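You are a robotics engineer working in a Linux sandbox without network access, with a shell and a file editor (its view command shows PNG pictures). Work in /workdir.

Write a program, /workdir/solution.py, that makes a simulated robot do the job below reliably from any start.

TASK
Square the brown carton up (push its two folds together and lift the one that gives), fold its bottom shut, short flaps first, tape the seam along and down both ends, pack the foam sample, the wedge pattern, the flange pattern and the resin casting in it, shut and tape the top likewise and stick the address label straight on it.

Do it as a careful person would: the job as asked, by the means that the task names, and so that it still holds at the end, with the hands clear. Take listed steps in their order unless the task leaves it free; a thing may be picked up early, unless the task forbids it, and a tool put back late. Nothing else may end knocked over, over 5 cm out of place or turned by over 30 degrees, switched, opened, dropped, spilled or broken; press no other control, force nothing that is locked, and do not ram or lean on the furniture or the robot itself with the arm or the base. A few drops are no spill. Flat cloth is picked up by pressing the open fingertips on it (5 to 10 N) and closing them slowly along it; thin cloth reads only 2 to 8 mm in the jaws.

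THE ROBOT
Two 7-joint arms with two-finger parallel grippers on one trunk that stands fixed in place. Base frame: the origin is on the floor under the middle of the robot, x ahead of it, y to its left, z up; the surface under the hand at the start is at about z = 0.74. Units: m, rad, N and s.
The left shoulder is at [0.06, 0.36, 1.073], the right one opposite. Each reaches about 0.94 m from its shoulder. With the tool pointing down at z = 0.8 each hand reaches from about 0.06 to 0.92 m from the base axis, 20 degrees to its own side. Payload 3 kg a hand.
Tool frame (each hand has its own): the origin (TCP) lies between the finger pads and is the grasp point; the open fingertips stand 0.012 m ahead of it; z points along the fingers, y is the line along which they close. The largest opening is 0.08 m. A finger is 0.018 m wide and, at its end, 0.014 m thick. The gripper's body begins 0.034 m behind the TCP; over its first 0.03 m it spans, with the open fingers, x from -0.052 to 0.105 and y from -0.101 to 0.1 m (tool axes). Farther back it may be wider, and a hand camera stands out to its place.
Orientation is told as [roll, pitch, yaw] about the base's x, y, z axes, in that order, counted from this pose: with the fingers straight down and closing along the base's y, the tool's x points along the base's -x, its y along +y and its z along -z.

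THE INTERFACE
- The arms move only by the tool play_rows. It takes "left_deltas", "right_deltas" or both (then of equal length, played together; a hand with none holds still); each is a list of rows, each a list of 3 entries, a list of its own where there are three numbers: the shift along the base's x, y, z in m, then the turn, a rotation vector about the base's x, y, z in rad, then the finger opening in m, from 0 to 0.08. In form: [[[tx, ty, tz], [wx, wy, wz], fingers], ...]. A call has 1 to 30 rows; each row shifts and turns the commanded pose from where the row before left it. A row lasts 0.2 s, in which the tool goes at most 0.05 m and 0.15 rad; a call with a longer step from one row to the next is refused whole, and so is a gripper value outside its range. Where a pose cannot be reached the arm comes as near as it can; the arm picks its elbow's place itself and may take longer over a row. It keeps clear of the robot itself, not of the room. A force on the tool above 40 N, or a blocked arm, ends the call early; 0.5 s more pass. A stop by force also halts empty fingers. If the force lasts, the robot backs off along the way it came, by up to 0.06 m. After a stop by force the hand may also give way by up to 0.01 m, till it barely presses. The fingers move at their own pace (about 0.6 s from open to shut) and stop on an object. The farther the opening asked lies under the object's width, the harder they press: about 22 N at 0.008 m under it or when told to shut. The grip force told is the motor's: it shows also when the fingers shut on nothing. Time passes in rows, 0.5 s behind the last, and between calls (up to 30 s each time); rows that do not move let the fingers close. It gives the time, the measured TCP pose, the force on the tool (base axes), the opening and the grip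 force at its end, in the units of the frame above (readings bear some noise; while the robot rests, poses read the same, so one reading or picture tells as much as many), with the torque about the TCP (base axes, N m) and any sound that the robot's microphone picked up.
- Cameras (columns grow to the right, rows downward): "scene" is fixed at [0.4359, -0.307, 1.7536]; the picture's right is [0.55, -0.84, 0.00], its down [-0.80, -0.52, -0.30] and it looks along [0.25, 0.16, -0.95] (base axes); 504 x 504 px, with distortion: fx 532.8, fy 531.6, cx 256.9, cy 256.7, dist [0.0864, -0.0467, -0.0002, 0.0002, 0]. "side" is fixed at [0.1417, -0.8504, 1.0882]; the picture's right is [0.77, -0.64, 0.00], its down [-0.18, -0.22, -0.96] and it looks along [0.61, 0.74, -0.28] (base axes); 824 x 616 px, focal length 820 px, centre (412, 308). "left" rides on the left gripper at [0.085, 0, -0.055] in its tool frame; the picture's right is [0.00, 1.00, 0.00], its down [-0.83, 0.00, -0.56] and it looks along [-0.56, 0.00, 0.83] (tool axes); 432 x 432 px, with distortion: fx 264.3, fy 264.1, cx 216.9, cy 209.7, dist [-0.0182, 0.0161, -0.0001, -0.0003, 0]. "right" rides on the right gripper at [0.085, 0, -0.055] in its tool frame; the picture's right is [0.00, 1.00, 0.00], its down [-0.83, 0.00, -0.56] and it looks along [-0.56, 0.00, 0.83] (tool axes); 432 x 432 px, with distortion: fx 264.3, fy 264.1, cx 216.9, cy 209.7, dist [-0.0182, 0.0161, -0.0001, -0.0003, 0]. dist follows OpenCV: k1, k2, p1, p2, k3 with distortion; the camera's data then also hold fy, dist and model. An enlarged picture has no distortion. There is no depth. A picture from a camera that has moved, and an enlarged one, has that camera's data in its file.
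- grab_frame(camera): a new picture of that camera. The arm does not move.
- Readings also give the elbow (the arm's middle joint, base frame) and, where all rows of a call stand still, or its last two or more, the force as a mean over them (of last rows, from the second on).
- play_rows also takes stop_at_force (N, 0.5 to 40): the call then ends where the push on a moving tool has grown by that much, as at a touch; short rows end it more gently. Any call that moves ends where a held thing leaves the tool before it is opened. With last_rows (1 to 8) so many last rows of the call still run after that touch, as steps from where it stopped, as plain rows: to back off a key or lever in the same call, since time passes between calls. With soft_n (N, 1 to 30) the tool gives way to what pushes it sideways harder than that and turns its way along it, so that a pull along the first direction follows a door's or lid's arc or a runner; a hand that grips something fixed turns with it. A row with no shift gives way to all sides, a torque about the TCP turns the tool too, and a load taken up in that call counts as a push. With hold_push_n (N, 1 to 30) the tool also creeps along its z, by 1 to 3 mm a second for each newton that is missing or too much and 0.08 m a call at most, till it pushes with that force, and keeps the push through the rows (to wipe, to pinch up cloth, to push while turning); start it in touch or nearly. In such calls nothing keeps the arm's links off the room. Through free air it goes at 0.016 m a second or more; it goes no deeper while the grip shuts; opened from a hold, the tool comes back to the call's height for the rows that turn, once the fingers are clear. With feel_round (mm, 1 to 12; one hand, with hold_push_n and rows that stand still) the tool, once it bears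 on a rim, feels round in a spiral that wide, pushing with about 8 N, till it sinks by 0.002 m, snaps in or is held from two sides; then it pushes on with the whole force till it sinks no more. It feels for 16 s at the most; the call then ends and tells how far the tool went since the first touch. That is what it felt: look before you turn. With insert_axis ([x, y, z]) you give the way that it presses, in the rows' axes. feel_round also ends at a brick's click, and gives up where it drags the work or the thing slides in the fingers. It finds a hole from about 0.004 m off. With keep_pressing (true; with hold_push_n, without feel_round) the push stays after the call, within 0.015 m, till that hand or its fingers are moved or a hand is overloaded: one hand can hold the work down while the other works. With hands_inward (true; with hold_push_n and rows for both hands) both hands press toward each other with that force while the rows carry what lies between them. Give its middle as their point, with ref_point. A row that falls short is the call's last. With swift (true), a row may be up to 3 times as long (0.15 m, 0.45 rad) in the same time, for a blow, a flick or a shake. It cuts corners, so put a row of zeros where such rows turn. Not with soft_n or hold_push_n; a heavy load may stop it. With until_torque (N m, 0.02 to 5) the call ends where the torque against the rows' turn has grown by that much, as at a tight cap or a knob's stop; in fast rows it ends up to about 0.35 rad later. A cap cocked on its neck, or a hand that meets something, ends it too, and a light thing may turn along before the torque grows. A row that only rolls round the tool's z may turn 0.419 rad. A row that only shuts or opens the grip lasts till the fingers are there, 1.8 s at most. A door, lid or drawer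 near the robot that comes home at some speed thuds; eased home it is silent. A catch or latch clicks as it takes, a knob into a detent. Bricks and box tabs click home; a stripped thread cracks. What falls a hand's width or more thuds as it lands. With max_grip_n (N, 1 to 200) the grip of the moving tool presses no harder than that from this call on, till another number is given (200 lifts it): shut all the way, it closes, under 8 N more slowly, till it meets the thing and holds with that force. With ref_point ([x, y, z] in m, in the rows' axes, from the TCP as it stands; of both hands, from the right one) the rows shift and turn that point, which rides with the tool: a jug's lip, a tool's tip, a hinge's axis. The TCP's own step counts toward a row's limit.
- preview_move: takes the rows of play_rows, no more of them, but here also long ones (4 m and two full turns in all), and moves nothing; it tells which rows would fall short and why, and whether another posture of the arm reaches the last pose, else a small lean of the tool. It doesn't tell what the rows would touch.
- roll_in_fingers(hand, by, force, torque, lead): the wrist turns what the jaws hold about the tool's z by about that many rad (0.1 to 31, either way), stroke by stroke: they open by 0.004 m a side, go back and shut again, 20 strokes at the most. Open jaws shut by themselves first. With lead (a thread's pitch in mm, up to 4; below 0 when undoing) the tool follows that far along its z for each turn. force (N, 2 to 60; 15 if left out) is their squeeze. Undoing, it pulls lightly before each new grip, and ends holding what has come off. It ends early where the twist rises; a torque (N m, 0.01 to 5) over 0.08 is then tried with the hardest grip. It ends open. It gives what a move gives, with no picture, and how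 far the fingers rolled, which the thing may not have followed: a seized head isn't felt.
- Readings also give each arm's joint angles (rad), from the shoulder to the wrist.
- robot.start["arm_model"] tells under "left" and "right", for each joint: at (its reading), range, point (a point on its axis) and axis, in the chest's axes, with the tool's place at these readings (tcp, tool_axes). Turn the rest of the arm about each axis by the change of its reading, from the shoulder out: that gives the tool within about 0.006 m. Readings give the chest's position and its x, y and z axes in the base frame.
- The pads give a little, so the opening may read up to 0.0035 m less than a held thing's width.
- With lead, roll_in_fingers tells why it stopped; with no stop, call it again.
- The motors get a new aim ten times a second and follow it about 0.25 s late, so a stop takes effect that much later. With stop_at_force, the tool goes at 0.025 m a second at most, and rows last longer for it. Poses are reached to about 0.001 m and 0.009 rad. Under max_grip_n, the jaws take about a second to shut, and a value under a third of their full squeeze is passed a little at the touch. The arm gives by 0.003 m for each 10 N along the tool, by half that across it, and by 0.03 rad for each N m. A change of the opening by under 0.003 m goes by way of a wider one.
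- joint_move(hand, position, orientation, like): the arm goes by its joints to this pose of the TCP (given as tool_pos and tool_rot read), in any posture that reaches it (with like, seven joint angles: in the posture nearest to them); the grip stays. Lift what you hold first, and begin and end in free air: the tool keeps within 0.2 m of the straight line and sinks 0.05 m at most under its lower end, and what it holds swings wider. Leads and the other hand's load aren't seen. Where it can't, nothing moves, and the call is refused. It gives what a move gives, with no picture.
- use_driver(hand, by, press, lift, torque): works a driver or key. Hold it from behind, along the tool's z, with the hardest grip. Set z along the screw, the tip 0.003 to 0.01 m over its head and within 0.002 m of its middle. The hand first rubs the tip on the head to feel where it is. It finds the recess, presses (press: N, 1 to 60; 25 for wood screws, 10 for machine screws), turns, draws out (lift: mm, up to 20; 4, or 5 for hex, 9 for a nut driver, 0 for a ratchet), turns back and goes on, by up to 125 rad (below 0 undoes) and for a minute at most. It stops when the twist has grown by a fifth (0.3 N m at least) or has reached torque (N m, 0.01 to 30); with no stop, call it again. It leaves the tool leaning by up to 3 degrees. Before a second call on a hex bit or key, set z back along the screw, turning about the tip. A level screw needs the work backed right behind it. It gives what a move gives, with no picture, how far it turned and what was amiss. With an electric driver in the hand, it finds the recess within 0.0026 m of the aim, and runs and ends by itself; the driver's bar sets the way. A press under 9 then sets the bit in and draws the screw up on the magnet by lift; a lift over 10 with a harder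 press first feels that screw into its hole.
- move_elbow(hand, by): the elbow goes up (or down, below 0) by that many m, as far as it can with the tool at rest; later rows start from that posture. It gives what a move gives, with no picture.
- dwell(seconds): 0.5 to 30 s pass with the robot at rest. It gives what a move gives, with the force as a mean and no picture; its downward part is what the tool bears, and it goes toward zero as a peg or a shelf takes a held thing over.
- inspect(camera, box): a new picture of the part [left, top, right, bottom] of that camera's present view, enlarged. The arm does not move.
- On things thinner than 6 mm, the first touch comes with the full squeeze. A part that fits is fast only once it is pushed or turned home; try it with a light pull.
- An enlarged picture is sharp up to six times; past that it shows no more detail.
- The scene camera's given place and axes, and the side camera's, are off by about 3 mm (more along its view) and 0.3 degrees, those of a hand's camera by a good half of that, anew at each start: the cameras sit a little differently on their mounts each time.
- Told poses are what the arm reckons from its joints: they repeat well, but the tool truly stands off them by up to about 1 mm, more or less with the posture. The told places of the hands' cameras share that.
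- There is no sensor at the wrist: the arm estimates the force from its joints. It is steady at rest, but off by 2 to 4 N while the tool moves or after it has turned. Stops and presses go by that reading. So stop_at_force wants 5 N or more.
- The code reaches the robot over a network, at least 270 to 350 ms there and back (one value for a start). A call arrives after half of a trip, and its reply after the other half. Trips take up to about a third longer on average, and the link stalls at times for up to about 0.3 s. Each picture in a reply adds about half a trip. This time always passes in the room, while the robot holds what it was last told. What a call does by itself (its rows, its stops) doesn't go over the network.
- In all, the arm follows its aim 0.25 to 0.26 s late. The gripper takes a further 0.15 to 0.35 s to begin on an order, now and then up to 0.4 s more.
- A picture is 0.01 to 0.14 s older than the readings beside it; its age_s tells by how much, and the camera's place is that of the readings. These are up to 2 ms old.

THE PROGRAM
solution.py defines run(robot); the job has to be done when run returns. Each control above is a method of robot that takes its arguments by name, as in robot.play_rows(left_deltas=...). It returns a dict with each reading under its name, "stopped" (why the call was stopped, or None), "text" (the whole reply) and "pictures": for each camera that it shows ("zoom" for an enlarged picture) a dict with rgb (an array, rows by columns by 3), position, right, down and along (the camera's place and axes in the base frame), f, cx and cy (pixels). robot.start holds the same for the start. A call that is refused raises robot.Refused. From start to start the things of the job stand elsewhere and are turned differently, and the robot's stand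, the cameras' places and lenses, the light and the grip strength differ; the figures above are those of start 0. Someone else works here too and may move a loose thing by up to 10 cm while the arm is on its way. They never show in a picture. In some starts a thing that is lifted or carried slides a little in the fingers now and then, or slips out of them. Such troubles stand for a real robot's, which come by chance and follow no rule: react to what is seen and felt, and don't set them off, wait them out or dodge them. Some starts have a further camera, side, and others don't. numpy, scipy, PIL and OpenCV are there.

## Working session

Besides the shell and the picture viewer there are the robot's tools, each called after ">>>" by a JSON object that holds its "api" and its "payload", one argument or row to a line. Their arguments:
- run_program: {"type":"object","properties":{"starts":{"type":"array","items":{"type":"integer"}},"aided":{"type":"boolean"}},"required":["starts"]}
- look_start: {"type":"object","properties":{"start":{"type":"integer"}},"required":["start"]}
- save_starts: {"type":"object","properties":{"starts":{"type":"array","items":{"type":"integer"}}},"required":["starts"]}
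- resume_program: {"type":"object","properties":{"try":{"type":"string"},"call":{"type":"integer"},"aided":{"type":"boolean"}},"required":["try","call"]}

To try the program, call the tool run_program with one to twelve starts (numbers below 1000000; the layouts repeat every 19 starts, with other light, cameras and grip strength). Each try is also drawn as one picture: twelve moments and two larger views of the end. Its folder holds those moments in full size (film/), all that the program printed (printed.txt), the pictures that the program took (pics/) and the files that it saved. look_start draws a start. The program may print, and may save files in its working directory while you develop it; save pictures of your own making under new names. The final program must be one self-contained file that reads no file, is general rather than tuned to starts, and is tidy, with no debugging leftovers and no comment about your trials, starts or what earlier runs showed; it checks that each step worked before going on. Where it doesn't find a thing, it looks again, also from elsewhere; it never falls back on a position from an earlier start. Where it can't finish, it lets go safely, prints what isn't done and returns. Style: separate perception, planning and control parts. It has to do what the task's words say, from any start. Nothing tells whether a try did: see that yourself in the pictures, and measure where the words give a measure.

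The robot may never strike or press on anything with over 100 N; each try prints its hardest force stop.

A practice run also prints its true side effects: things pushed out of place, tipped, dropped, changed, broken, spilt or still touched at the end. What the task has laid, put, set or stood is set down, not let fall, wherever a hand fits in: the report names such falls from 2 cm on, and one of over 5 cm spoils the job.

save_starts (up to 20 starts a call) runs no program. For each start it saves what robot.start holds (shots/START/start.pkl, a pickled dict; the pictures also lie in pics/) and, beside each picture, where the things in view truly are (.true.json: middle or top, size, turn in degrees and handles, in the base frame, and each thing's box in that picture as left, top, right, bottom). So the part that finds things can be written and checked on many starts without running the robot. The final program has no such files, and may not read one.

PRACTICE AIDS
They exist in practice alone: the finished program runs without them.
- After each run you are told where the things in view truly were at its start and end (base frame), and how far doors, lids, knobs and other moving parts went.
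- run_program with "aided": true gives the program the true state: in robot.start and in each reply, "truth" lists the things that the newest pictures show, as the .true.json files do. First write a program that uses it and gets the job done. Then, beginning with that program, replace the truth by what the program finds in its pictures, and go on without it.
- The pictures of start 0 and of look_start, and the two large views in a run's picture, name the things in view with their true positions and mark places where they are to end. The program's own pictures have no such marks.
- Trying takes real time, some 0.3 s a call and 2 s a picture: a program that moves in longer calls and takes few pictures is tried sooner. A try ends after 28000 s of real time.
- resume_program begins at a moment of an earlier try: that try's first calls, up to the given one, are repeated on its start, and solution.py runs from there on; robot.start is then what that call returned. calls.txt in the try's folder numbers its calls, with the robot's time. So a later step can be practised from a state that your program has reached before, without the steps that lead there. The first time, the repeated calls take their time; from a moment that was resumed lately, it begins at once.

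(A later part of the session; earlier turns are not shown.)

>>> {"api": "resume_program", "payload": {
  "try": "055_start40",
  "call": 76,
  "aided": true
}}

```text
start 40: the program ran to its end; ended at 345 s after 80 calls; force stops 0; side effects: none; picture: runs/057_start40/film.png
truly, at the start (base frame, m): brown carton middle [0.575, -0.267, 0.742], turned -74.0 degrees; foam sample middle [0.578, -0.088, 0.755], turned 130.0 degrees; brown carton inside top [0.534, -0.279, 0.823], turned -74.0 degrees; wedge pattern middle [0.528, 0.148, 0.753], turned -8.0 degrees; flange pattern middle [0.616, 0.056, 0.755], turned 151.0 degrees; resin casting middle [0.466, -0.011, 0.757], turned 108.0 degrees; address label middle [0.729, -0.019, 0.815], turned -61.0 degrees; label feeder middle [0.751, -0.006, 0.777], turned -61.0 degrees; brown carton back bottom flap middle [0.532, -0.445, 0.751], turned to 0.0 degrees (shut 90.0, open 0.0); brown carton front bottom flap middle [0.489, -0.291, 0.742], turned to 0.0 degrees (shut 90.0, open 0.0); brown carton left bottom flap middle [0.485, -0.261, 0.748], turned to 0.0 degrees (shut 90.0, open 0.0); brown carton back wall middle [0.618, -0.421, 0.751], turned to 178.0 degrees (shut 90.0, open 0.0); brown carton left wall middle [0.566, -0.238, 0.748], turned to 2.0 degrees (shut 90.0, open 0.0); brown carton right bottom flap middle [0.544, -0.473, 0.745], turned to -0.0 degrees (shut 90.0, open 0.0); brown carton right wall middle [0.626, -0.45, 0.745], turned to 2.0 degrees (shut 90.0, open 0.0); brown carton left top flap middle [0.648, -0.215, 0.748], turned to 0.0 degrees (shut 90.0, open 0.0)
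truly, at the end (base frame, m): brown carton middle [0.48, -0.127, 0.869], turned -106.0 degrees; foam sample middle [0.659, 0.221, 0.755], turned 180.0 degrees; brown carton inside top [0.559, -0.149, 0.911], turned -106.0 degrees; wedge pattern middle [0.528, 0.148, 0.753], turned -8.0 degrees; flange pattern middle [0.657, 0.121, 0.755], turned -121.0 degrees; resin casting middle [0.458, 0.241, 0.757], turned 45.0 degrees; address label middle [0.729, -0.019, 0.815], turned -61.0 degrees; brown carton right bottom flap middle [0.54, -0.218, 0.913], turned to 90.0 degrees (shut 90.0, open 0.0); brown carton left bottom flap middle [0.578, -0.081, 0.913], turned to 90.0 degrees (shut 90.0, open 0.0); brown carton front bottom flap middle [0.519, -0.138, 0.917], turned to 90.2 degrees (shut 90.0, open 0.0); brown carton right wall middle [0.529, -0.257, 0.869], turned to 89.7 degrees (shut 90.0, open 0.0); brown carton back bottom flap middle [0.598, -0.161, 0.917], turned to 90.2 degrees (shut 90.0, open 0.0); brown carton left wall middle [0.589, -0.042, 0.869], turned to 89.7 degrees (shut 90.0, open 0.0); brown carton back wall middle [0.638, -0.172, 0.869], turned to 90.3 degrees (shut 90.0, open 0.0); brown carton right top flap middle [0.529, -0.257, 0.784], turned to -0.0 degrees (shut 90.0, open 0.0); brown carton left top flap middle [0.589, -0.042, 0.784], turned to 0.0 degrees (shut 90.0, open 0.0)
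truly, parts that move: brown carton back bottom flap turns from 90 (shut) to 0 (open) degrees: 0 at the start, 0 to 90.3 on the way, 90.2 at the end; brown carton front bottom flap turns from 90 (shut) to 0 (open) degrees: 0 at the start, 0 to 90.3 on the way, 90.2 at the end; brown carton left bottom flap turns from 90 (shut) to 0 (open) degrees: 0 at the start, 0 to 90 on the way, 90 at the end; brown carton back wall turns from 90 (shut) to 0 (open) degrees: 178 at the start, 90.3 to 178 on the way, 90.3 at the end; brown carton left wall turns from 90 (shut) to 0 (open) degrees: 2 at the start, 2 to 89.7 on the way, 89.7 at the end; brown carton right bottom flap turns from 90 (shut) to 0 (open) degrees: -0 at the start, -0 to 90 on the way, 90 at the end; brown carton right wall turns from 90 (shut) to 0 (open) degrees: 2 at the start, 2 to 89.7 on the way, 89.7 at the end; brown carton left top flap turns from 90 (shut) to 0 (open) degrees: 0 at the start, 0 to 0 on the way, 0 at the end
All done.
```

```bash
cd /workdir && cut -c1-210 runs/057_start40/log.txt | grep "XX\|PREV\|COVER\|CRASH" | head -60
```

```text
[79 214] TAPE_COVER [0. 0. 0.] cpu0.0
[92 245] XX 562,-136,-106.0 roller 140,2,139 lag 1,1,-0 rot -0.1 h 53,0,-0 c -40,17,-0 w22.0 F [-1. -4. -7.] M [ 0.3 -0.7 -0.3] 29.2
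[94 247] XX 562,-136,-106.0 roller 122,2,139 lag 1,1,-0 rot -0.1 h 54,0,-1 c -40,18,-0 w22.0 F [-0. -3. -8.] M [ 0.5 -0.8 -0.3] 28.5
[95 249] XX 563,-135,-106.0 roller 119,2,144 lag 2,0,-1 rot -0.8 h 54,-0,-0 c -40,17,-0 w22.0 F [ 2. -3. -9.] M [ 0.5 -1.1 -0.5] 29.1 rip
[97 251] XX 563,-135,-106.0 roller 119,2,164 lag 1,-0,-1 rot -0.7 h 54,0,0 c -39,18,0 w22.0 F [ 2. -4. -9.] M [ 0.5 -1.2 -0.4] 29.4 rip
[98 252] XX 563,-135,-106.0 roller 119,2,174 lag 1,1,-0 rot -0.6 h 53,1,-1 c -40,18,-1 w22.0 F [  2.  -4. -10.] M [ 0.5 -1.1 -0.4] 28.9 rip
[100 254] XX 563,-136,-106.0 roller 120,2,183 lag 1,0,-0 rot 0.1 h 53,-0,-0 c -39,17,-0 w22.0 F [-0. -4. -8.] M [ 0.6 -0.7 -0.4] 28.8
[102 256] XX 563,-135,-106.0 roller 114,2,181 lag 2,-0,-0 rot -0.9 h 54,-0,-0 c -40,17,0 w22.0 F [ 5. -3. -7.] M [ 0.4 -1.4 -0.2] 29.4 rip
[103 258] XX 563,-136,-106.0 roller 100,2,187 lag 2,1,1 rot -1.3 h 53,-1,-1 c -40,18,-1 w22.4 F [ 5. -4. -4.] M [ 0.5 -1.5 -0.3] 29.2 rip
[105 260] XX 563,-135,-106.0 roller 64,2,186 lag -0,1,4 rot -0.5 h 51,-7,-0 c -38,23,-1 w24.7 F [ 0. -3.  2.] M [ 0.3 -1.  -0.2] 29.5
[106 262] XX 562,-135,-106.0 roller 53,2,186 lag 0,1,4 rot -0.4 h 51,-8,0 c -39,23,-1 w24.7 F [-2. -4.  4.] M [ 0.3 -1.1 -0.4] 29.3 rip
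[108 264] XX 562,-135,-106.0 roller 53,2,186 lag -0,1,4 rot -0.3 h 51,-8,0 c -39,23,-1 w24.7 F [-3. -4.  4.] M [ 0.3 -1.  -0.5] 29.1
[109 266] XX 562,-135,-106.0 roller 53,2,186 lag -0,1,4 rot -0.3 h 51,-8,0 c -39,23,0 w24.7 F [-2. -4.  2.] M [ 0.4 -1.  -0.4] 28.7
[111 268] XX 562,-135,-106.0 roller 53,2,186 lag -0,1,4 rot -0.3 h 51,-8,0 c -39,23,0 w24.7 F [-1. -3.  2.] M [ 0.4 -1.1 -0.2] 28.0
[112 270] XX 562,-135,-106.0 roller 53,2,186 lag -0,1,4 rot -0.3 h 51,-7,1 c -39,23,0 w24.7 F [-1. -3.  2.] M [ 0.4 -1.  -0.2] 28.4
[114 272] XX 562,-135,-106.0 roller 6,2,186 lag -0,0,4 rot -0.6 h 51,-8,-0 c -39,23,0 w24.7 F [-1. -4.  4.] M [ 0.3 -1.2 -0.3] 29.2 rip
[116 274] XX 562,-135,-106.0 roller -42,2,186 lag 0,1,4 rot -0.7 h 51,-7,0 c -39,23,0 w24.7 F [-0. -3.  5.] M [ 0.3 -1.2 -0.3] 28.5 rip
[117 275] XX 562,-135,-106.0 roller -90,2,186 lag -0,1,3 rot -0.8 h 52,-8,-0 c -39,23,0 w24.7 F [-0. -3.  5.] M [ 0.2 -1.2 -0.2] 29.1 rip
[119 278] XX 562,-135,-106.0 roller -116,2,187 lag 0,1,0 rot -0.2 h 52,-7,0 c -39,22,-1 w23.9 F [-1. -2. -4.] M [ 0.3 -0.6 -0.4] 29.4 rip
[120 279] XX 562,-135,-106.0 roller -120,2,185 lag -1,1,1 rot -0.2 h 52,-4,1 c -39,20,-0 w23.2 F [-2. -4. -3.] M [ 0.4 -0.7 -0.3] 28.7 rip
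[122 282] XX 562,-135,-106.0 roller -122,2,181 lag 1,0,1 rot -0.5 h 53,-3,0 c -39,19,-1 w23.2 F [-2. -1. -2.] M [ 0.2 -1.  -0.2] 29.1
[123 283] XX 562,-135,-106.0 roller -125,2,174 lag -0,0,1 rot -1.5 h 53,-3,-0 c -39,20,-0 w23.2 F [-2. -2.  0.] M [ 0.2 -1.3 -0.2] 29.3
[125 285] XX 558,-150,-106.0 roller -128,2,173 lag -0,0,-2 rot 0.8 h 52,0,0 c -41,17,-1 w22.0 F [-2. -3. -7.] M [ 0.1 -0.1 -0.3] 29.2
[127 286] PREVIEW every row is in reach
[129 295] XX 559,-150,-106.0 roller -118,2,168 lag -1,-0,-0 rot 0.4 h 52,0,1 c -41,16,-1 w22.0 F [-5. -1. -6.] M [ 0.1  0.1 -0.3] 29.4 rip
[131 297] XX 558,-150,-106.0 roller -118,2,148 lag -0,0,-0 rot 0.5 h 53,1,0 c -41,17,-1 w22.0 F [-8. -3. -6.] M [ 0.1  0.2 -0.5] 29.0 rip
[132 299] XX 558,-150,-106.0 roller -118,2,139 lag -1,-0,-0 rot 0.5 h 53,1,1 c -42,17,-1 w22.0 F [-6. -3. -6.] M [ 0.1  0.1 -0.4] 29.6
[134 300] XX 558,-150,-106.0 roller -126,2,139 lag 0,1,-1 rot -0.1 h 52,1,1 c -42,17,-1 w22.0 F [-2. -3. -7.] M [ 0.2 -0.  -0.2] 28.9
[136 306] XX 558,-150,-106.0 roller -126,2,139 lag -0,1,-1 rot -0.0 h 52,0,-0 c -42,17,-2 w22.0 F [-4. -2. -9.] M [ 0.4 -0.1 -0.6] 28.8
[138 308] XX 558,-150,-106.0 roller -129,2,139 lag 0,1,-1 rot -0.3 h 52,0,1 c -42,17,-1 w22.0 F [-3. -3. -9.] M [ 0.4 -0.4 -0.3] 29.2
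[139 310] XX 558,-150,-106.0 roller -154,2,144 lag -0,0,-2 rot 0.0 h 52,1,1 c -42,17,-1 w22.0 F [-1. -3. -8.] M [ 0.4 -0.4 -0.3] 29.0
[141 312] XX 558,-150,-106.0 roller -167,2,216 lag -0,1,-1 rot -0.3 h 52,-0,1 c -42,16,-1 w22.0 F [ -2.  -2. -10.] M [ 0.5 -0.4 -0.5] 28.8
[142 314] XX 558,-150,-106.0 roller -110,2,251 lag -0,1,-2 rot -0.1 h 52,-1,1 c -42,17,-1 w22.0 F [-4. -4. -7.] M [ 0.4 -0.4 -0.5] 29.0 snap
[144 317] XX 558,-150,-106.0 roller 16,2,249 lag -1,1,-1 rot -0.1 h 51,0,1 c -42,17,-1 w22.0 F [-2. -4. -9.] M [ 0.6 -0.5 -0.3] 28.4
[145 318] XX 558,-150,-106.0 roller 144,2,249 lag -1,1,-1 rot 0.2 h 52,0,1 c -42,17,-1 w22.0 F [-3. -3. -9.] M [ 0.4 -0.5 -0.4] 29.4
[156 344] TAPE_COVER [1.   0.04 0.04] cpu0.0
```

```bash
cd /workdir && printf 'SUBST = False\n' > /tmp/x.py && wc -l src/* && cat src/1_geometry.py src/3_planning.py
```

```text
   349 src/1_geometry.py
   233 src/2_perception.py
   260 src/2b_finders.py
   527 src/3_planning.py
   294 src/3b_layout.py
   174 src/4_control.py
   656 src/5_job.py
  2493 total
"""Square up, tape, pack and label a folding carton with two arms.

The parts are geometry, perception, planning, control and the job itself.
Lengths are in metres and angles in degrees.  The carton's own frame lies on
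the table under its middle, with x along the seam to the robot's right and y
away from the robot.
"""
import functools
import itertools
import re
from typing import NamedTuple, Optional

import cv2
import numpy as np
from scipy.spatial import cKDTree
from scipy.spatial.transform import Rotation

# ======================================================================
# Geometry: helpers and the shapes of the things
# ======================================================================

X, Y, Z = np.eye(3)
DOWN = np.diag([-1.0, 1.0, -1.0])
HANDS = ("left", "right")
TABLE = 0.74

CARD = 0.0035                    # thickness of the board
LENGTH, WIDTH, FLAP = 0.22, 0.16, 0.08
END = LENGTH / 2 + CARD          # outside of an end wall
SIDE = WIDTH / 2 + CARD          # outside of a long wall
SHORT_HINGE, LONG_HINGE = 0.044, 0.048   # from the middle of the walls
SHUT = LONG_HINGE + CARD / 2     # outside of a shut end
STILTS = LONG_HINGE + FLAP + 0.001       # the middle, standing on open flaps
FLOOR = 0.008                    # inside floor over the table
FLAT_MIDDLE = 0.08               # middle of the flat carton from its front wall's
OPEN, CLOSED = (0, 0, 0, 0), (90, 90, 90, 90)   # left, right, near, far flap
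LABEL_LENGTH, LABEL_WIDTH, FEEDER_HEIGHT = 0.114, 0.076, 0.075


class Trouble(Exception):
    """A step did not go as planned."""


def vec(*values):
    return np.array(values, float)


def unit(v):
    return np.asarray(v, float) / np.linalg.norm(v)


def sin(angle):
    return np.sin(np.radians(angle))


def cos(angle):
    return np.cos(np.radians(angle))


def wrap(angle, period=360):
    return (angle + period / 2) % period - period / 2


def heading(angle):
    return vec(cos(angle), sin(angle), 0)


def bearing(v):
    return np.degrees(np.arctan2(v[1], v[0]))


def spin(axis, angle):
    """Rotation about a unit axis."""
    cross = np.cross(np.eye(3), axis)
    return np.eye(3) + sin(angle) * cross + (1 - cos(angle)) * cross @ cross


def rotation_vector(matrix):
    return Rotation.from_matrix(matrix).as_rotvec()


def frame(z, x):
    """Tool orientation with the fingers along z and the camera toward x."""
    z = unit(z)
    x = unit(x - z * (x @ z))
    return np.column_stack([x, np.cross(z, x), z])


class Place(NamedTuple):
    """A position and direction on the table."""
    x: float
    y: float
    yaw: float

    @property
    def origin(self):
        return vec(self.x, self.y, TABLE)

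    @property
    def axes(self):
        c, s = cos(self.yaw), sin(self.yaw)
        return np.array([[c, -s, 0], [s, c, 0], [0, 0, 1]])

    def to_base(self, points):
        return np.asarray(points) @ self.axes.T + self.origin

    def to_local(self, points):
        return (np.asarray(points) - self.origin) @ self.axes

    def moved(self, dx, dy, turn=0.0):
        return Place(self.x + dx, self.y + dy, wrap(self.yaw + turn))

    def toward(self, other, share):
        return self.moved(share * (other.x - self.x), share * (other.y - self.y),
                          share * wrap(other.yaw - self.yaw))

    def distance(self, other):
        return np.hypot(self.x - other.x, self.y - other.y)

    def near(self, other, distance, angle):
        return self.distance(other) < distance and abs(wrap(self.yaw - other.yaw)) < angle


class Pose(NamedTuple):
    """A tool pose, with the finger opening and the least number of rows to reach it."""
    p: np.ndarray
    R: np.ndarray
    grip: Optional[float] = None
    rows: int = 1

    def shifted(self, offset):
        return self._replace(p=self.p + offset)

    def up(self, height):
        return self.shifted(Z * height)

    def jaws(self, grip):
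        return self._replace(grip=grip)

    def slow(self, rows):
        return self._replace(rows=rows)

    def at(self, place):
        """This pose, given in a place's frame, in the base frame."""
        return self._replace(p=place.to_base(self.p), R=place.axes @ self.R)

    def carry(self, points):
        return np.asarray(points) @ self.R.T + self.p

    def holding(self, hold):
        """The tool pose that puts a thing here; hold is the thing's pose in the tool frame."""
        R = self.R @ hold.R.T
        return self._replace(p=self.p - R @ hold.p, R=R)


class Box(NamedTuple):
    """An obstacle that rises from the table."""
    place: Place
    lo: np.ndarray
    hi: np.ndarray

    @staticmethod
    def about(place, parts):
        points = np.vstack(parts)
        return Box(place, vec(*points.min(0)[:2], -1), points.max(0))

    def gap(self, points):
        """The distance to the nearest of the points; below 0 where one lies inside."""
        local = self.place.to_local(points)
        beyond = np.maximum(self.lo - local, local - self.hi)
        return (np.linalg.norm(np.maximum(beyond, 0), axis=1) + np.minimum(beyond.max(1), 0)).min()


class Table(NamedTuple):
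    front: float
    left: float
    board: Place                 # the foot of the instruction board, facing away from the robot


def block(lo, hi):
    return np.array(list(itertools.product(*zip(lo, hi))), float)


def prism(outline, bottom, top):
    return np.array([(x, y, z) for z in (bottom, top) for x, y in outline])


def oval(rx, ry, power=2.0, centre=(0, 0), corners=20):
    angles = np.arange(corners) * 360 / corners
    shape = [np.sign(v) * np.abs(v) ** (2 / power) for v in (cos(angles), sin(angles))]
    return np.column_stack(shape) * (rx, ry) + centre


def slab(corner, *edges):
    return corner + block((0, 0, 0), (1, 1, 1)) @ np.array(edges)


def carton_panels(angle, lower, upper):
    """The twelve panels, with the tube along y and the front wall's inside at z = 0.

    The walls are opened to the angle; lower and upper hold the flaps' folds.
    """
    rise = X * cos(angle) + Z * sin(angle)
    out = X * sin(angle) - Z * cos(angle)
    corner = -X * LENGTH / 2
    walls = [(corner, rise * WIDTH, -out, SHORT_HINGE),
             (-corner, rise * WIDTH, out, SHORT_HINGE),
             (corner, X * LENGTH, -Z, LONG_HINGE),
             (corner + rise * WIDTH, X * LENGTH, Z, LONG_HINGE)]
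    panels = []
    for index, (start, span, outward, hinge) in enumerate(walls):
        panels.append(slab(start - Y * hinge, span, Y * 2 * hinge, outward * CARD))
        slot = unit(span) * 0.003
        for end, fold in ((-Y, lower[index]), (Y, upper[index])):
            along = end * cos(fold) - outward * sin(fold)
            face = (outward * cos(fold) + end * sin(fold)) * CARD
            root = start + slot + end * hinge + (outward * CARD - face) / 2
            panels.append(slab(root, span - 2 * slot, along * FLAP, face))
    return panels


def lying_carton(angle, near=OPEN):
    return [p + Z * CARD for p in carton_panels(angle, near, OPEN)]


def standing_carton(middle, upper, angle=90):
    """The carton on its open flaps (middle STILTS) or on its shut bottom (SHUT)."""
    lower = OPEN if middle == STILTS else CLOSED
    centre = vec(cos(angle), sin(angle), 0) * WIDTH / 2
    return [p[:, [0, 2, 1]] - centre + Z * middle for p in carton_panels(angle, lower, upper)]


POSTURES = {"bottom up": standing_carton(STILTS, CLOSED), "lying": lying_carton(90, CLOSED),
            "upright": standing_carton(SHUT, OPEN)}


def hand_parts(opening):
    """The gripper in its tool frame; the first four parts are the fingers."""
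    half = opening / 2
    finger = [block((-0.009, half, -0.010), (0.009, half + 0.014, 0.012)),
              block((-0.010, half + 0.003, -0.034), (0.010, half + 0.026, -0.010))]
    return finger + [part * (1, -1, 1) for part in finger] + [
        block((-0.026, -0.101, -0.100), (0.026, 0.101, -0.034)),
        block((0.070, -0.018, -0.080), (0.108, 0.018, -0.045)),
        block((-0.055, -0.020, -0.080), (-0.030, 0.020, -0.040)),
        block((-0.050, -0.050, -0.270), (0.050, 0.050, -0.100))]


class Item(NamedTuple):
    """A thing to pack, as it rests on the table."""
    colour: str
    parts: list
    grip_at: float = 0.0         # along its length
    slack: float = 0.0           # how far from there it may also be held
    grip_width: float = 0.0      # where it is not the whole width
    round: bool = False
    slant: float = 0.0           # of its left side

    @property
    def lo(self):
        return np.vstack(self.parts).min(0)

    @property
    def hi(self):
        return np.vstack(self.parts).max(0)

    @property
    def width(self):
        return self.grip_width or self.hi[1] - self.lo[1]

    def grip_height(self, lean):
        """Fingers that lean stay above a foot that is wider than the part they hold."""
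        return self.hi[2] - 0.001 + bool(self.grip_width) * (0.001 + 0.009 * abs(sin(lean)))

    def fits(self, opening):
        return self.width - 0.012 < opening < self.hi[1] - self.lo[1] + 0.012

    def tumbled(self, R):
        """The item turned so; it is then held toward its highest part."""
        parts = [part @ R.T for part in self.parts]
        points = np.vstack(parts)
        lo, hi = points.min(0), points.max(0)
        base = vec(*(lo + hi)[:2] / 2, lo[2])
        peak = points[points[:, 2] > hi[2] - 0.001, 0].mean() - base[0]
        return Item(self.colour, [part - base for part in parts], (self.grip_at + peak) / 2)

    def postures(self):
        """The ways it may lie after a fall, the usual one first."""
        return [self] + [self.tumbled(R) for R in (spin(X, 180), spin(X, 90), spin(X, -90) @ spin(Z, self.slant))]


ITEMS = {
    "foam sample": Item("green", [block((-0.04, -0.0225, 0), (0.04, 0.0225, 0.03))], 0.0, 0.022),
    "wedge pattern": Item("yellow", [prism([(-0.04, -0.021), (0.04, -0.021), (0.04, -0.007),
                                            (-0.02, 0.021), (-0.04, 0.021)], 0, 0.026)], -0.012, 0.008, slant=25),
    "flange pattern": Item("red", [prism(oval(0.027, 0.027), 0, 0.017),
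                                   prism(oval(0.016, 0.016), 0.017, 0.03)], 0.0, 0.0, 0.033, True),
    "resin casting": Item("blue", [prism(oval(0.034, 0.018, 2.8), 0, 0.034)], 0.0, 0.008),
}


def on_board(*points):
    """Points on the instruction board, given to the right of its middle and up from its foot."""
    return np.array([(up * sin(30), -right, up * cos(30)) for right, up in points])


BOARD_HALF_WIDTH, BOARD_HEIGHT = 0.21, 0.3
DRAWINGS = [on_board((0.054, 0.01), (0.147, 0.01), (0.147, 0.08), (0.054, 0.08)),
            on_board((-0.12, 0.088), (-0.055, 0.062), (-0.055, 0.035), (-0.085, 0.011), (-0.149, 0.039), (-0.149, 0.065)),
            on_board((-0.098, 0.155), (-0.067, 0.175), (-0.005, 0.148), (-0.007, 0.122), (-0.035, 0.1), (-0.097, 0.13)),
            on_board((0.117, 0.252), (0.15, 0.266), (0.184, 0.25), (0.183, 0.215), (0.153, 0.197), (0.118, 0.217))]

# The tape gun on its side, with x along the handle toward the roller.
GUN_AXIS = 0.029                 # height of its middle plane
GUN_GRIP = 0.058
GUN_HANDLE = block((-0.058, -0.0105, GUN_AXIS - 0.016), (0.069, 0.0105, GUN_AXIS + 0.016))
GUN_ROLL = prism(oval(0.054, 0.054, centre=(0.130, 0.027), corners=28), 0.005, 0.053)
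GUN_HUB = prism(oval(0.036, 0.036, centre=(0.130, 0.027), corners=24), 0.052, 0.053)
GUN_ROLLER = vec(0.2355, -0.034, GUN_AXIS)
GUN_BLADE = vec(0.2245, -0.009, GUN_AXIS)
GUN_NOSE = block((0.17, -0.047, 0.004), (0.248, -0.005, 0.054))
GUN_PARTS = [GUN_HANDLE, GUN_ROLL, GUN_NOSE]
ROLLER_RADIUS = 0.012


def gun_on_edge(side):
    """The pose of the gun when it stands on its edge, with its plate toward this side along y."""
    R = spin(Y, -7 if side > 0 else -22) @ spin(X, 90 * side)
    lowest = ((np.vstack(GUN_PARTS) - Z * GUN_AXIS) @ R[2]).min()
    return Pose(-R @ Z * GUN_AXIS - Z * lowest, R)


def gun_hold(slip=0.0, along=0.0, deeper=0.0, across=0.0):
    """The gun's pose in the tool frame, turned and shifted from the planned grip."""
    R = spin(Y, -slip) @ DOWN
    return Pose(vec(-along, across, deeper) - R @ vec(GUN_GRIP, 0, GUN_AXIS), R)


# The label with x along its length, away from its free end, and the feeder under it.
LABEL = block((-LABEL_LENGTH / 2, -LABEL_WIDTH / 2, -0.0001),
              (LABEL_LENGTH / 2, LABEL_WIDTH / 2, 0.0001))
FEEDER = block((-0.034, -0.06, 0), (0.084, 0.06, FEEDER_HEIGHT))
LABEL_GRIP = 0.053               # from its middle


def label_hold(droop=12.0, turn=0.0, along=0.0, across=0.0):
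    """The label's pose in the tool frame, when held by its free end."""
    R = np.column_stack([Z, X, Y]) @ spin(Z, turn) @ spin(Y, droop)
    return Pose(R @ vec(LABEL_GRIP + along, across, 0), R)


# ======================================================================
# Planning: strokes
# ======================================================================
# A stroke is a list of (left, right) tool poses, in which None keeps a hand still.
# Unless a function says otherwise, its poses are in the carton's frame.

SHOULDERS = {"left": vec(0.06, 0.36, 1.073), "right": vec(0.06, -0.36, 1.073)}
SIDES = {"left": 1, "right": -1}
REACH = 0.705                    # from the shoulder to the wrist
CAMERA, CAMERA_TILT = vec(0.085, 0, -0.055), 34.0


def alone(hand, *poses):
    return [(pose, None) if hand == "left" else (None, pose) for pose in poses]


def at(place, stroke):
    return [tuple(pose and pose.at(place) for pose in pair) for pair in stroke]


def slow(pair, rows):
    return tuple(pose.slow(rows) for pose in pair)


def raised(pair, height):
    return tuple(pose.up(height) for pose in pair)


def stretch(hand, pose):
    """How far the wrist has to be from the shoulder."""
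    fingers = pose.R[:, 2]
    wrist = pose.p - 0.21 * fingers - SHOULDERS[hand]
    return np.linalg.norm(wrist - 0.088 * unit(wrist - fingers * (wrist @ fingers)))


def twist(hand, pose):
    """The tool's yaw, counted so that it never wraps within the wrist's range, and that range's middle."""
    middle = bearing(pose.p - SHOULDERS[hand]) - 45 * SIDES[hand]
    turn = pose.R @ DOWN
    yaw = bearing((turn[0, 0] + turn[1, 1], turn[1, 0] - turn[0, 1]))
    return middle + wrap(yaw - middle), middle


def wrist_allows(hand, pose):
    yaw, middle = twist(hand, pose)
    return abs(yaw - middle) < 150


def reachable(hand, pose):
    return stretch(hand, pose) < REACH and wrist_allows(hand, pose)


def turning(hand, start, goal):
    """Orientations on the way as a function of the share, going round the side the wrist allows."""
    if max(start.R[2, 2], goal.R[2, 2]) > -0.4:
        turn = rotation_vector(goal.R @ start.R.T)
        return lambda share: Rotation.from_rotvec(turn * share).as_matrix() @ start.R
    yaws = [twist(hand, pose)[0] for pose in (start, goal)]
< truncated lines 419-589 >
... or else by its near flap."""
    if min(flaps[2:]) > 25:
        down = pressing_down(middle + SHUT)
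        pressed = raised(down[-1], -0.003)
        take, leave = at(start, down + [pressed]), [pressed] + down[::-1]
        pressed = slow(pressed, 1)
    else:
        along = Z * cos(flaps[2]) + Y * sin(flaps[2])
        pose = Pose(vec(0, CARD / 2 - SIDE, middle + LONG_HINGE) + along * 0.068, frame(-along, X), 0.06)
        pressed = None, pose.jaws(0.0)
        take = alone("left", LEFT_ASIDE) + at(start, alone(
            "right", pose.up(0.09), pose.shifted(along * 0.035).slow(2), pose.slow(3), pressed[1].slow(5)))
        leave = alone("right", pressed[1].slow(2), pose.slow(4), pose.shifted(along * 0.04), pose.up(0.1))
    return take + glide(pressed, start, end, 0.01) + at(end, leave)


def on_flap(R, grip, hinge, inward, fold, radius, press):
    """The pose in which the fingertips bear on the outside of a flap."""
    along = Z * cos(fold) + inward * sin(fold)
    outward = Z * sin(fold) - inward * cos(fold)
    extent = np.abs(outward @ R[:, :2]) @ (0.009, grip / 2 + 0.014)
    return fingertip(hinge + along * radius + outward * (CARD + extent - press), R, grip, (0, 0, 0.012))


def short_flap_stroke(middle, overbend):
    """Both short flaps are bent in past square, so that they stay low."""
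    inset = 0.03 if middle == STILTS else 0.055

    def pair(fold, press=0.0025):
        lean = np.interp(fold, (90, 130), (40, 30))
        radius = np.interp(fold, (60, 90, 130), (0.052, 0.045, 0.036))
        return tuple(on_flap(tipped(side * X, lean, -Y), 0.0,
                             vec(-side * LENGTH / 2, -inset, middle + SHORT_HINGE),
                             side * X, fold, radius, press) for side in (1, -1))

    return ([raised(pair(0, -0.07), 0.1), raised(pair(0, -0.05), 0.02), slow(pair(0, -0.008), 2)]
            + [pair(fold) for fold in (*range(0, 91, 9), *np.linspace(97, overbend, 6))]
            + [pair(fold, 0) for fold in np.linspace(overbend - 10, 60, 7)]
            + [raised(pair(20, 0), 0.02), raised(pair(0, -0.03), 0.1)])


def far_flap_pose(middle, start, lean, fold, press=0.002):
    """The left hand behind the far flap; while the flap leans out, the fingers' side bears on its edge."""
    slope = np.interp(fold, (start, 80), (lean, 0))
    R = frame(vec(0.05, slope, -1), Y)
    hinge = vec(0, WIDTH / 2, middle + LONG_HINGE)
    if np.radians(fold) < np.arctan(slope):
        edge = hinge + Y * (CARD - press) + FLAP * (Z * cos(fold) - Y * sin(fold))
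        return fingertip(edge + R[:, 2] * 0.02, R, 0.0)
    radius = np.interp(fold, (0, 50, 90), (0.06, 0.051, 0.044))
    return on_flap(R, 0.0, hinge, -Y, fold, radius, press)


def far_flap_lean(place, middle, start):
    return least_lean("left", place,
                      lambda lean: far_flap_pose(middle, start, lean, start, -0.014).up(0.04),
                      np.arange(0, 0.8, 0.03))


def long_flap_stroke(place, middle, near, far, steep_until=-90):
    """The left hand holds the short flaps down while the right folds the near flap, then folds the far one.

    Up to a given fold the right hand comes more from above, which keeps its wrist off the trunk.
    """
    def holding(lean):
        return Pose(vec(0, 0.045, middle + SHORT_HINGE + CARD - 0.001), frame(X * lean - Z, Y), 0.08)

    def near_flap(fold, press=0.002):
        radius = np.interp(fold, (0, 50, 90), (0.062, 0.052, 0.044))
        R = tipped(Y, np.interp(fold, (steep_until, steep_until + 30), (45, 58)))
        return on_flap(R, 0.04, vec(0, -WIDTH / 2, middle + LONG_HINGE), Y, fold, radius, press)

    def folds(start):
        return *np.arange(start, 46, 5), *range(52, 91, 7)

    def far_flap(fold, press=0.002):
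        return far_flap_pose(middle, far, lean, fold, press)

    hold = holding(least_lean("left", place, lambda k: holding(k).up(0.115), np.arange(0, 0.3, 0.03)))
    lean = far_flap_lean(place, middle, far)
    brace = fingertip(vec(0, -SIDE, middle + 0.033), tipped(Y, 56), 0.05)
    back = (88, 76, 64, 52, 40)
    aside = Pose(vec(0.13, -0.15 + 0.07 * sin(min(near, 0)), middle + 0.15), tipped(Y, 30))
    stroke = [(hold.shifted(vec(-0.05, 0, 0.15)), aside),
              (hold.up(0.11), near_flap(near, -0.025)), (hold.up(0.05).slow(3), near_flap(near, -0.008))]
    stroke += alone("left", hold.slow(5))
    stroke += alone("right", *map(near_flap, folds(near)), near_flap(90, 0.004))
    stroke += alone("left", hold.up(0.05).slow(3), hold.up(0.115), far_flap(far, -0.014).up(0.04),
                    far_flap(far, -0.014), far_flap(far, -0.004))
    stroke += alone("right", *[near_flap(fold, 0) for fold in back], near_flap(30, -0.015),
                    brace.shifted(vec(0, -0.015, 0.03)), brace.shifted(-Y * 0.01), brace.slow(3))
    stroke += alone("left", *map(far_flap, folds(far)), far_flap(90, 0.003),
                    *[far_flap(fold, 0) for fold in back])
    return stroke + [(far_flap(35, -0.015).up(0.06), brace.shifted(-Y * 0.02)), (None, aside)]


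def flaring_stroke():
    """The long flaps of the open top are bent outward, to let a hand in."""
    hinge = vec(0, WIDTH / 2, SHUT + LONG_HINGE)

    def far(angle, gap):
        R = frame(vec(0.15, 0.05 + 0.38 * np.radians(angle), -1), Y)
        point = hinge + 0.057 * (Z * cos(angle) + Y * sin(angle)) - Y * gap
        return fingertip(point, R, 0.03, (0.009, 0, 0.012))

    def near(angle, gap):
        along, lean = Z * cos(angle) - Y * sin(angle), tipped(Y, 42)
        point = along * FLAP + lean[:, 2] * 0.02 if angle < 42 else along * 0.06
        return fingertip(hinge * (1, -1, 1) + point + Y * gap, spin(Z, 24) @ lean, 0.0,
                         (0.009, 0.014, 0.012))

    def pair(share, gap=0.0):
        return far(58 * share, gap), near(68 * share, gap)

    first = far(0, 0.01).shifted(vec(-0.05, 0, 0.09)), near(0, 0).shifted(vec(0.1, -0.01, 0.09))
    return ([first, raised(pair(0, 0.01), 0.045), slow(pair(0, 0.01), 2), pair(0, 0.002)]
            + [pair(share) for share in (*np.linspace(0.09, 1, 11), *np.linspace(0.85, 0.22, 5))]
            + [raised(pair(0.22), 0.06), (None, first[1].shifted(X * 0.08))])


def gun_at(x, z, tilt):
    """The gun's pose with its roller in the seam's plane; its handle is upright at a tilt of 40."""
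    along = X * sin(40 - tilt) - Z * cos(40 - tilt)
    R = np.column_stack([along, np.cross(-Y, along), -Y])
    return Pose(vec(x, 0, z) - R @ GUN_ROLLER, R)


GUN_LEVEL = Pose(vec(0.61, -0.5, 0.96), spin(Z, 87) @ DOWN)


def gun_way(place, top):
    """Base frame: tool poses that bring the gun from level to upright beside the carton.

    Its weight stays in the plane of the jaws, so that it does not twist in them.
    """
    ready = gun_at(END + 0.07, top, 53).holding(gun_hold()).at(place)
    yaw = place.yaw + 256
    way = [GUN_LEVEL]
    for share in np.linspace(0, 1, 10)[1:]:
        R = spin(Z, 100 + (yaw - 100) * share ** 2) @ spin(Y, 90 * share) @ spin(Z, -13) @ DOWN
        way.append(Pose(GUN_LEVEL.p + share * (ready.p - GUN_LEVEL.p), R))
    return way + [ready]


def gun_hoist(gun, turn):
    """Base frame: held by its handle's end, the gun swings up about its nose till it hangs from the fingers."""
    nose = vec(GUN_NOSE[:, 0].max(), 0, GUN_NOSE[:, 2].min())
    R = spin(Y, -25) @ spin(Z, turn) @ DOWN
    arc = [Pose(nose + spin(Y, angle) @ (vec(-0.04, 0, GUN_AXIS) - nose), R, 0.0).at(gun) for angle in range(0, 91, 3)]
    return arc + [arc[-1].up(0.012)]


class Taping(NamedTuple):
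    """The strokes that lay one strip of tape, in their order."""
    hold_flaps: list
    anchor: list
    onto_top: list
    along_top: list
    come_back: list
    down_end: list
    let_carton_go: list
    cut: list
    leave: list


def taping_strokes(top, hold, extra=0.0):
    """The roller goes up the right end, along the seam and down the left end; extra presses harder."""
    def gun(x, z, tilt, rows=1):
        return gun_at(x, top + z, tilt).holding(hold).slow(rows)

    def blade_clear(tilt):
        return max(ROLLER_RADIUS, (gun_at(0, 0, tilt).carry(GUN_BLADE))[0] - 0.001)

    wall, ride, steep, last = ROLLER_RADIUS - 0.007 - extra, 0.007 - extra / 2, 72, -36
    down = [pair[0] for pair in pressing_down(top)]
    flaps = down[-1]
    over = [Pose(vec(x, y, top + z), frame(-Z, Y), 0.0) for x, y, z in ((-0.38, 0.04, 0.252), (-0.18, 0.06, 0.212))]

    hold_flaps = alone("left", down[0].shifted(vec(-0.05, 0, 0.03)), *down[1:], flaps.up(-0.005).slow(3))
    anchor = alone("right", gun(END + 0.035, -0.04, steep), gun(END + 0.017, -0.04, steep, 2),
                   gun(END + wall, -0.04, steep, 4), gun(END + wall, -0.04, steep, 2),
                   gun(END + wall, -0.005, steep, 7))
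    onto_top = alone("right", *[gun(END + radius * cos(angle), radius * sin(angle), min(steep, 119 - angle), 2)
                                for angle, radius in ((15, wall + 0.002), (35, 0.008), (60, 0.009), (90, 0.0095))],
                     gun(END - 0.02, ride + 0.001, 25, 3), gun(END - 0.06, ride, 22, 4))
    onto_top += alone("left", flaps.shifted(vec(-0.02, 0, 0.02)).slow(2), flaps.shifted(vec(-0.14, 0, 0.12)), over[0])
    along_top = alone("right", gun(-END, ride, 22, 14),
                      *[gun(-END - 0.009 * sin(angle), 0.009 * cos(angle), 22 - 47 * angle / 90, 2)
                        for angle in range(15, 91, 15)], gun(-END - 0.014, -0.006, last, 3))
    down_end = alone("right", gun(-END - wall + 0.001, -0.006, last, 3), gun(-END - wall + 0.001, -0.04, last, 7),
                     gun(-END - wall + 0.001, -0.04, last, 2), gun(-END - ROLLER_RADIUS, -0.04, last, 2))
    cut = alone("right", *[gun(-END - blade_clear(tilt), -0.04, tilt) for tilt in range(last + 6, 21, 6)],
                gun(-END - 0.04, -0.035, 18, 3), gun(-END - 0.06, 0.075, 30, 6))
    return Taping(hold_flaps, anchor, onto_top, along_top, alone("left", over[1]), down_end,
                  alone("left", *over[::-1]), cut, alone("right", gun(END + 0.03, 0.07, 48, 8)))


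def holding_strokes(top):
    """Ways for the left fingers to press on the top, so that the roller can't push the carton away."""
    strokes = []
    for aside, back in ((0, 0), (12, 0), (12, 8), (18, 12), (0, -10), (12, -8)):
        corner = 0.014 * sin(aside) + 0.009 * abs(sin(back))
        finger = fingertip(vec(-0.02, 0.053, top + corner), spin(X, -back) @ spin(Y, -aside) @ frame(-Z, Y), 0.0, (0, 0, 0.012))
        strokes.append(alone("left", finger.up(0.12), finger.up(0.025), finger.slow(3), finger.up(-0.006).slow(3)))
    return strokes


def gun_escape(place, top, tool):
    """Base frame: tool poses that take the roller off the carton from wherever it is, and up."""
    x, _, z = place.to_local(tool.carry(gun_hold().carry(GUN_ROLLER)))
    off = tool.shifted(place.axes @ X * np.sign(x) * 0.035 * (z < top + 0.004))
    return [off.slow(4), off.up(max(top + 0.07 - z, 0.0)).slow(6)]


class Stowing(NamedTuple):
    """How an item goes in: the hand is as long as the carton, so it tilts to reach to either side."""
    name: str
    tilt: float                  # fingers toward the right end
    lean: float                  # fingers away from the robot
    push: Optional[tuple] = None  # tilt beside the item, then place and opening of the upright hand


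PACKING = (Stowing("foam sample", -25, 12, (6, -0.005, 0.08)),
           Stowing("wedge pattern", 9, 5, (-21, 0.005, 0.08)),
           Stowing("flange pattern", 9, 5, (-21, -0.003, 0.0)),
           Stowing("resin casting", -12, 8))


def inside(tilt, lean, height, x=None):
    """The left hand in the open carton, as far to the side as its tilt allows."""
    if x is None:
        x = np.sign(tilt) * (LENGTH / 2 - 0.004 - 0.1 * cos(tilt) + 0.034 * abs(sin(tilt)))
    R = spin(Y, -tilt) @ spin(X, lean) @ frame(-Z, Y)
    return Pose(vec(x, -np.interp(lean, (5, 12), (0.02, 0.011)), height), R)


LABEL_POSTURES = ([0.5, 0.4, -0.2, 2.0, -2.3, 0.3, 1.0], [-0.2, 0.6, 0.9, 2.0, -2.5, 0.1, 1.0],
                  [1.4, 0.8, -0.9, 2.0, 2.4, 0.4, -3.3])


def label_grasp(label):
    """Base frame: the left hand at the free end of the label on its feeder."""
    R = frame(X * cos(33) - Z * sin(33), Y)
    return Pose(vec(-LABEL_GRIP, 0, FEEDER_HEIGHT + 0.005), R, 0.03).at(label)


def label_pick_stroke(label):
    """Base frame: to the label's free end, and then off with it."""
    grasp, back = label_grasp(label), -heading(label.yaw)
    there = alone("left", grasp.shifted(back * 0.06 + Z * 0.16), grasp.shifted(back * 0.04 + Z * 0.05),
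                  grasp.shifted(back * 0.035 + Z * 0.003).slow(4), grasp.slow(5), grasp.jaws(0.0).slow(5))
    away = alone("left", *[grasp.jaws(0.0).shifted(back * x + Z * z).slow(rows)
                           for x, z, rows in ((0.02, 0.02, 4), (0.06, 0.07, 5), (0.07, 0.16, 3))])
    return there, away


LABEL_SPOT = vec(-0.025, -0.0415, 2 * SHUT)      # its middle, on the near flap


def label_hover(hold, height):
    """The left hand with the label's far end at this height over its place, straight along the seam."""
    R = frame(X * cos(20) - Z * sin(20), Y)
    R = spin(Z, -bearing(R @ hold.R[:, 0])) @ R
    far_end = LABEL_SPOT + X * LABEL_LENGTH / 2 + Z * height
    return Pose(far_end - R @ hold.carry(X * LABEL_LENGTH / 2), R, 0.0)


def dab(spot, grip):
    """Right-hand poses that press once on the label."""
    pose = Pose(spot + Z * 0.011, frame(vec(-0.15, 0, -1), X), grip)
    return [pose.up(0.014), pose.up(0.007), pose.slow(4), pose]


def labelling_stroke(hold):
    """The far end goes down first, and the right hand holds it down while the left lets go."""
    touch = label_hover(hold, 0.0)
    far_end = LABEL_SPOT + X * LABEL_LENGTH / 2
    span = far_end - touch.p
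    lowered = [touch._replace(p=far_end - vec(np.sqrt(span[0] ** 2 + span[2] ** 2 - height ** 2), span[1], -height))
               for height in np.linspace(-span[2], 0.024, 4)]
    let_go = lowered[-1].up(0.003).jaws(0.012)
    dabs = dab(LABEL_SPOT + X * 0.045, 0.03) + dab(LABEL_SPOT + X * 0.022, 0.03)
    stroke = alone("left", touch.up(0.015), *[pose.slow(3) for pose in lowered])
    stroke += alone("right", dabs[0].up(0.1), *dabs)
    stroke += alone("left", let_go.slow(4), let_go.shifted(-X * 0.03).slow(6),
                    Pose(let_go.p + vec(-0.1, 0, 0.12), tipped(X, 45, Y)))
    return stroke + alone("right", dabs[-1].up(0.014).slow(2), dabs[-1].up(0.1))


def pressing_stroke(middle):
    """The label is pressed along its middle from the stuck end on, and back along its edges."""
    spots = [middle + X * x for x in np.linspace(0.047, -0.047, 5)]
    poses = []
    for line, grip in ((spots[1:], 0.012), (spots[::-1], 0.044)):
        dabs = [dab(spot, grip) for spot in line]
        poses += [dabs[0][0].slow(7)] + [pose for over, *down in dabs for pose in (over, *down, over)]
    return alone("right", poses[0].up(0.1).slow(1), *poses, poses[-1].up(0.1))
```

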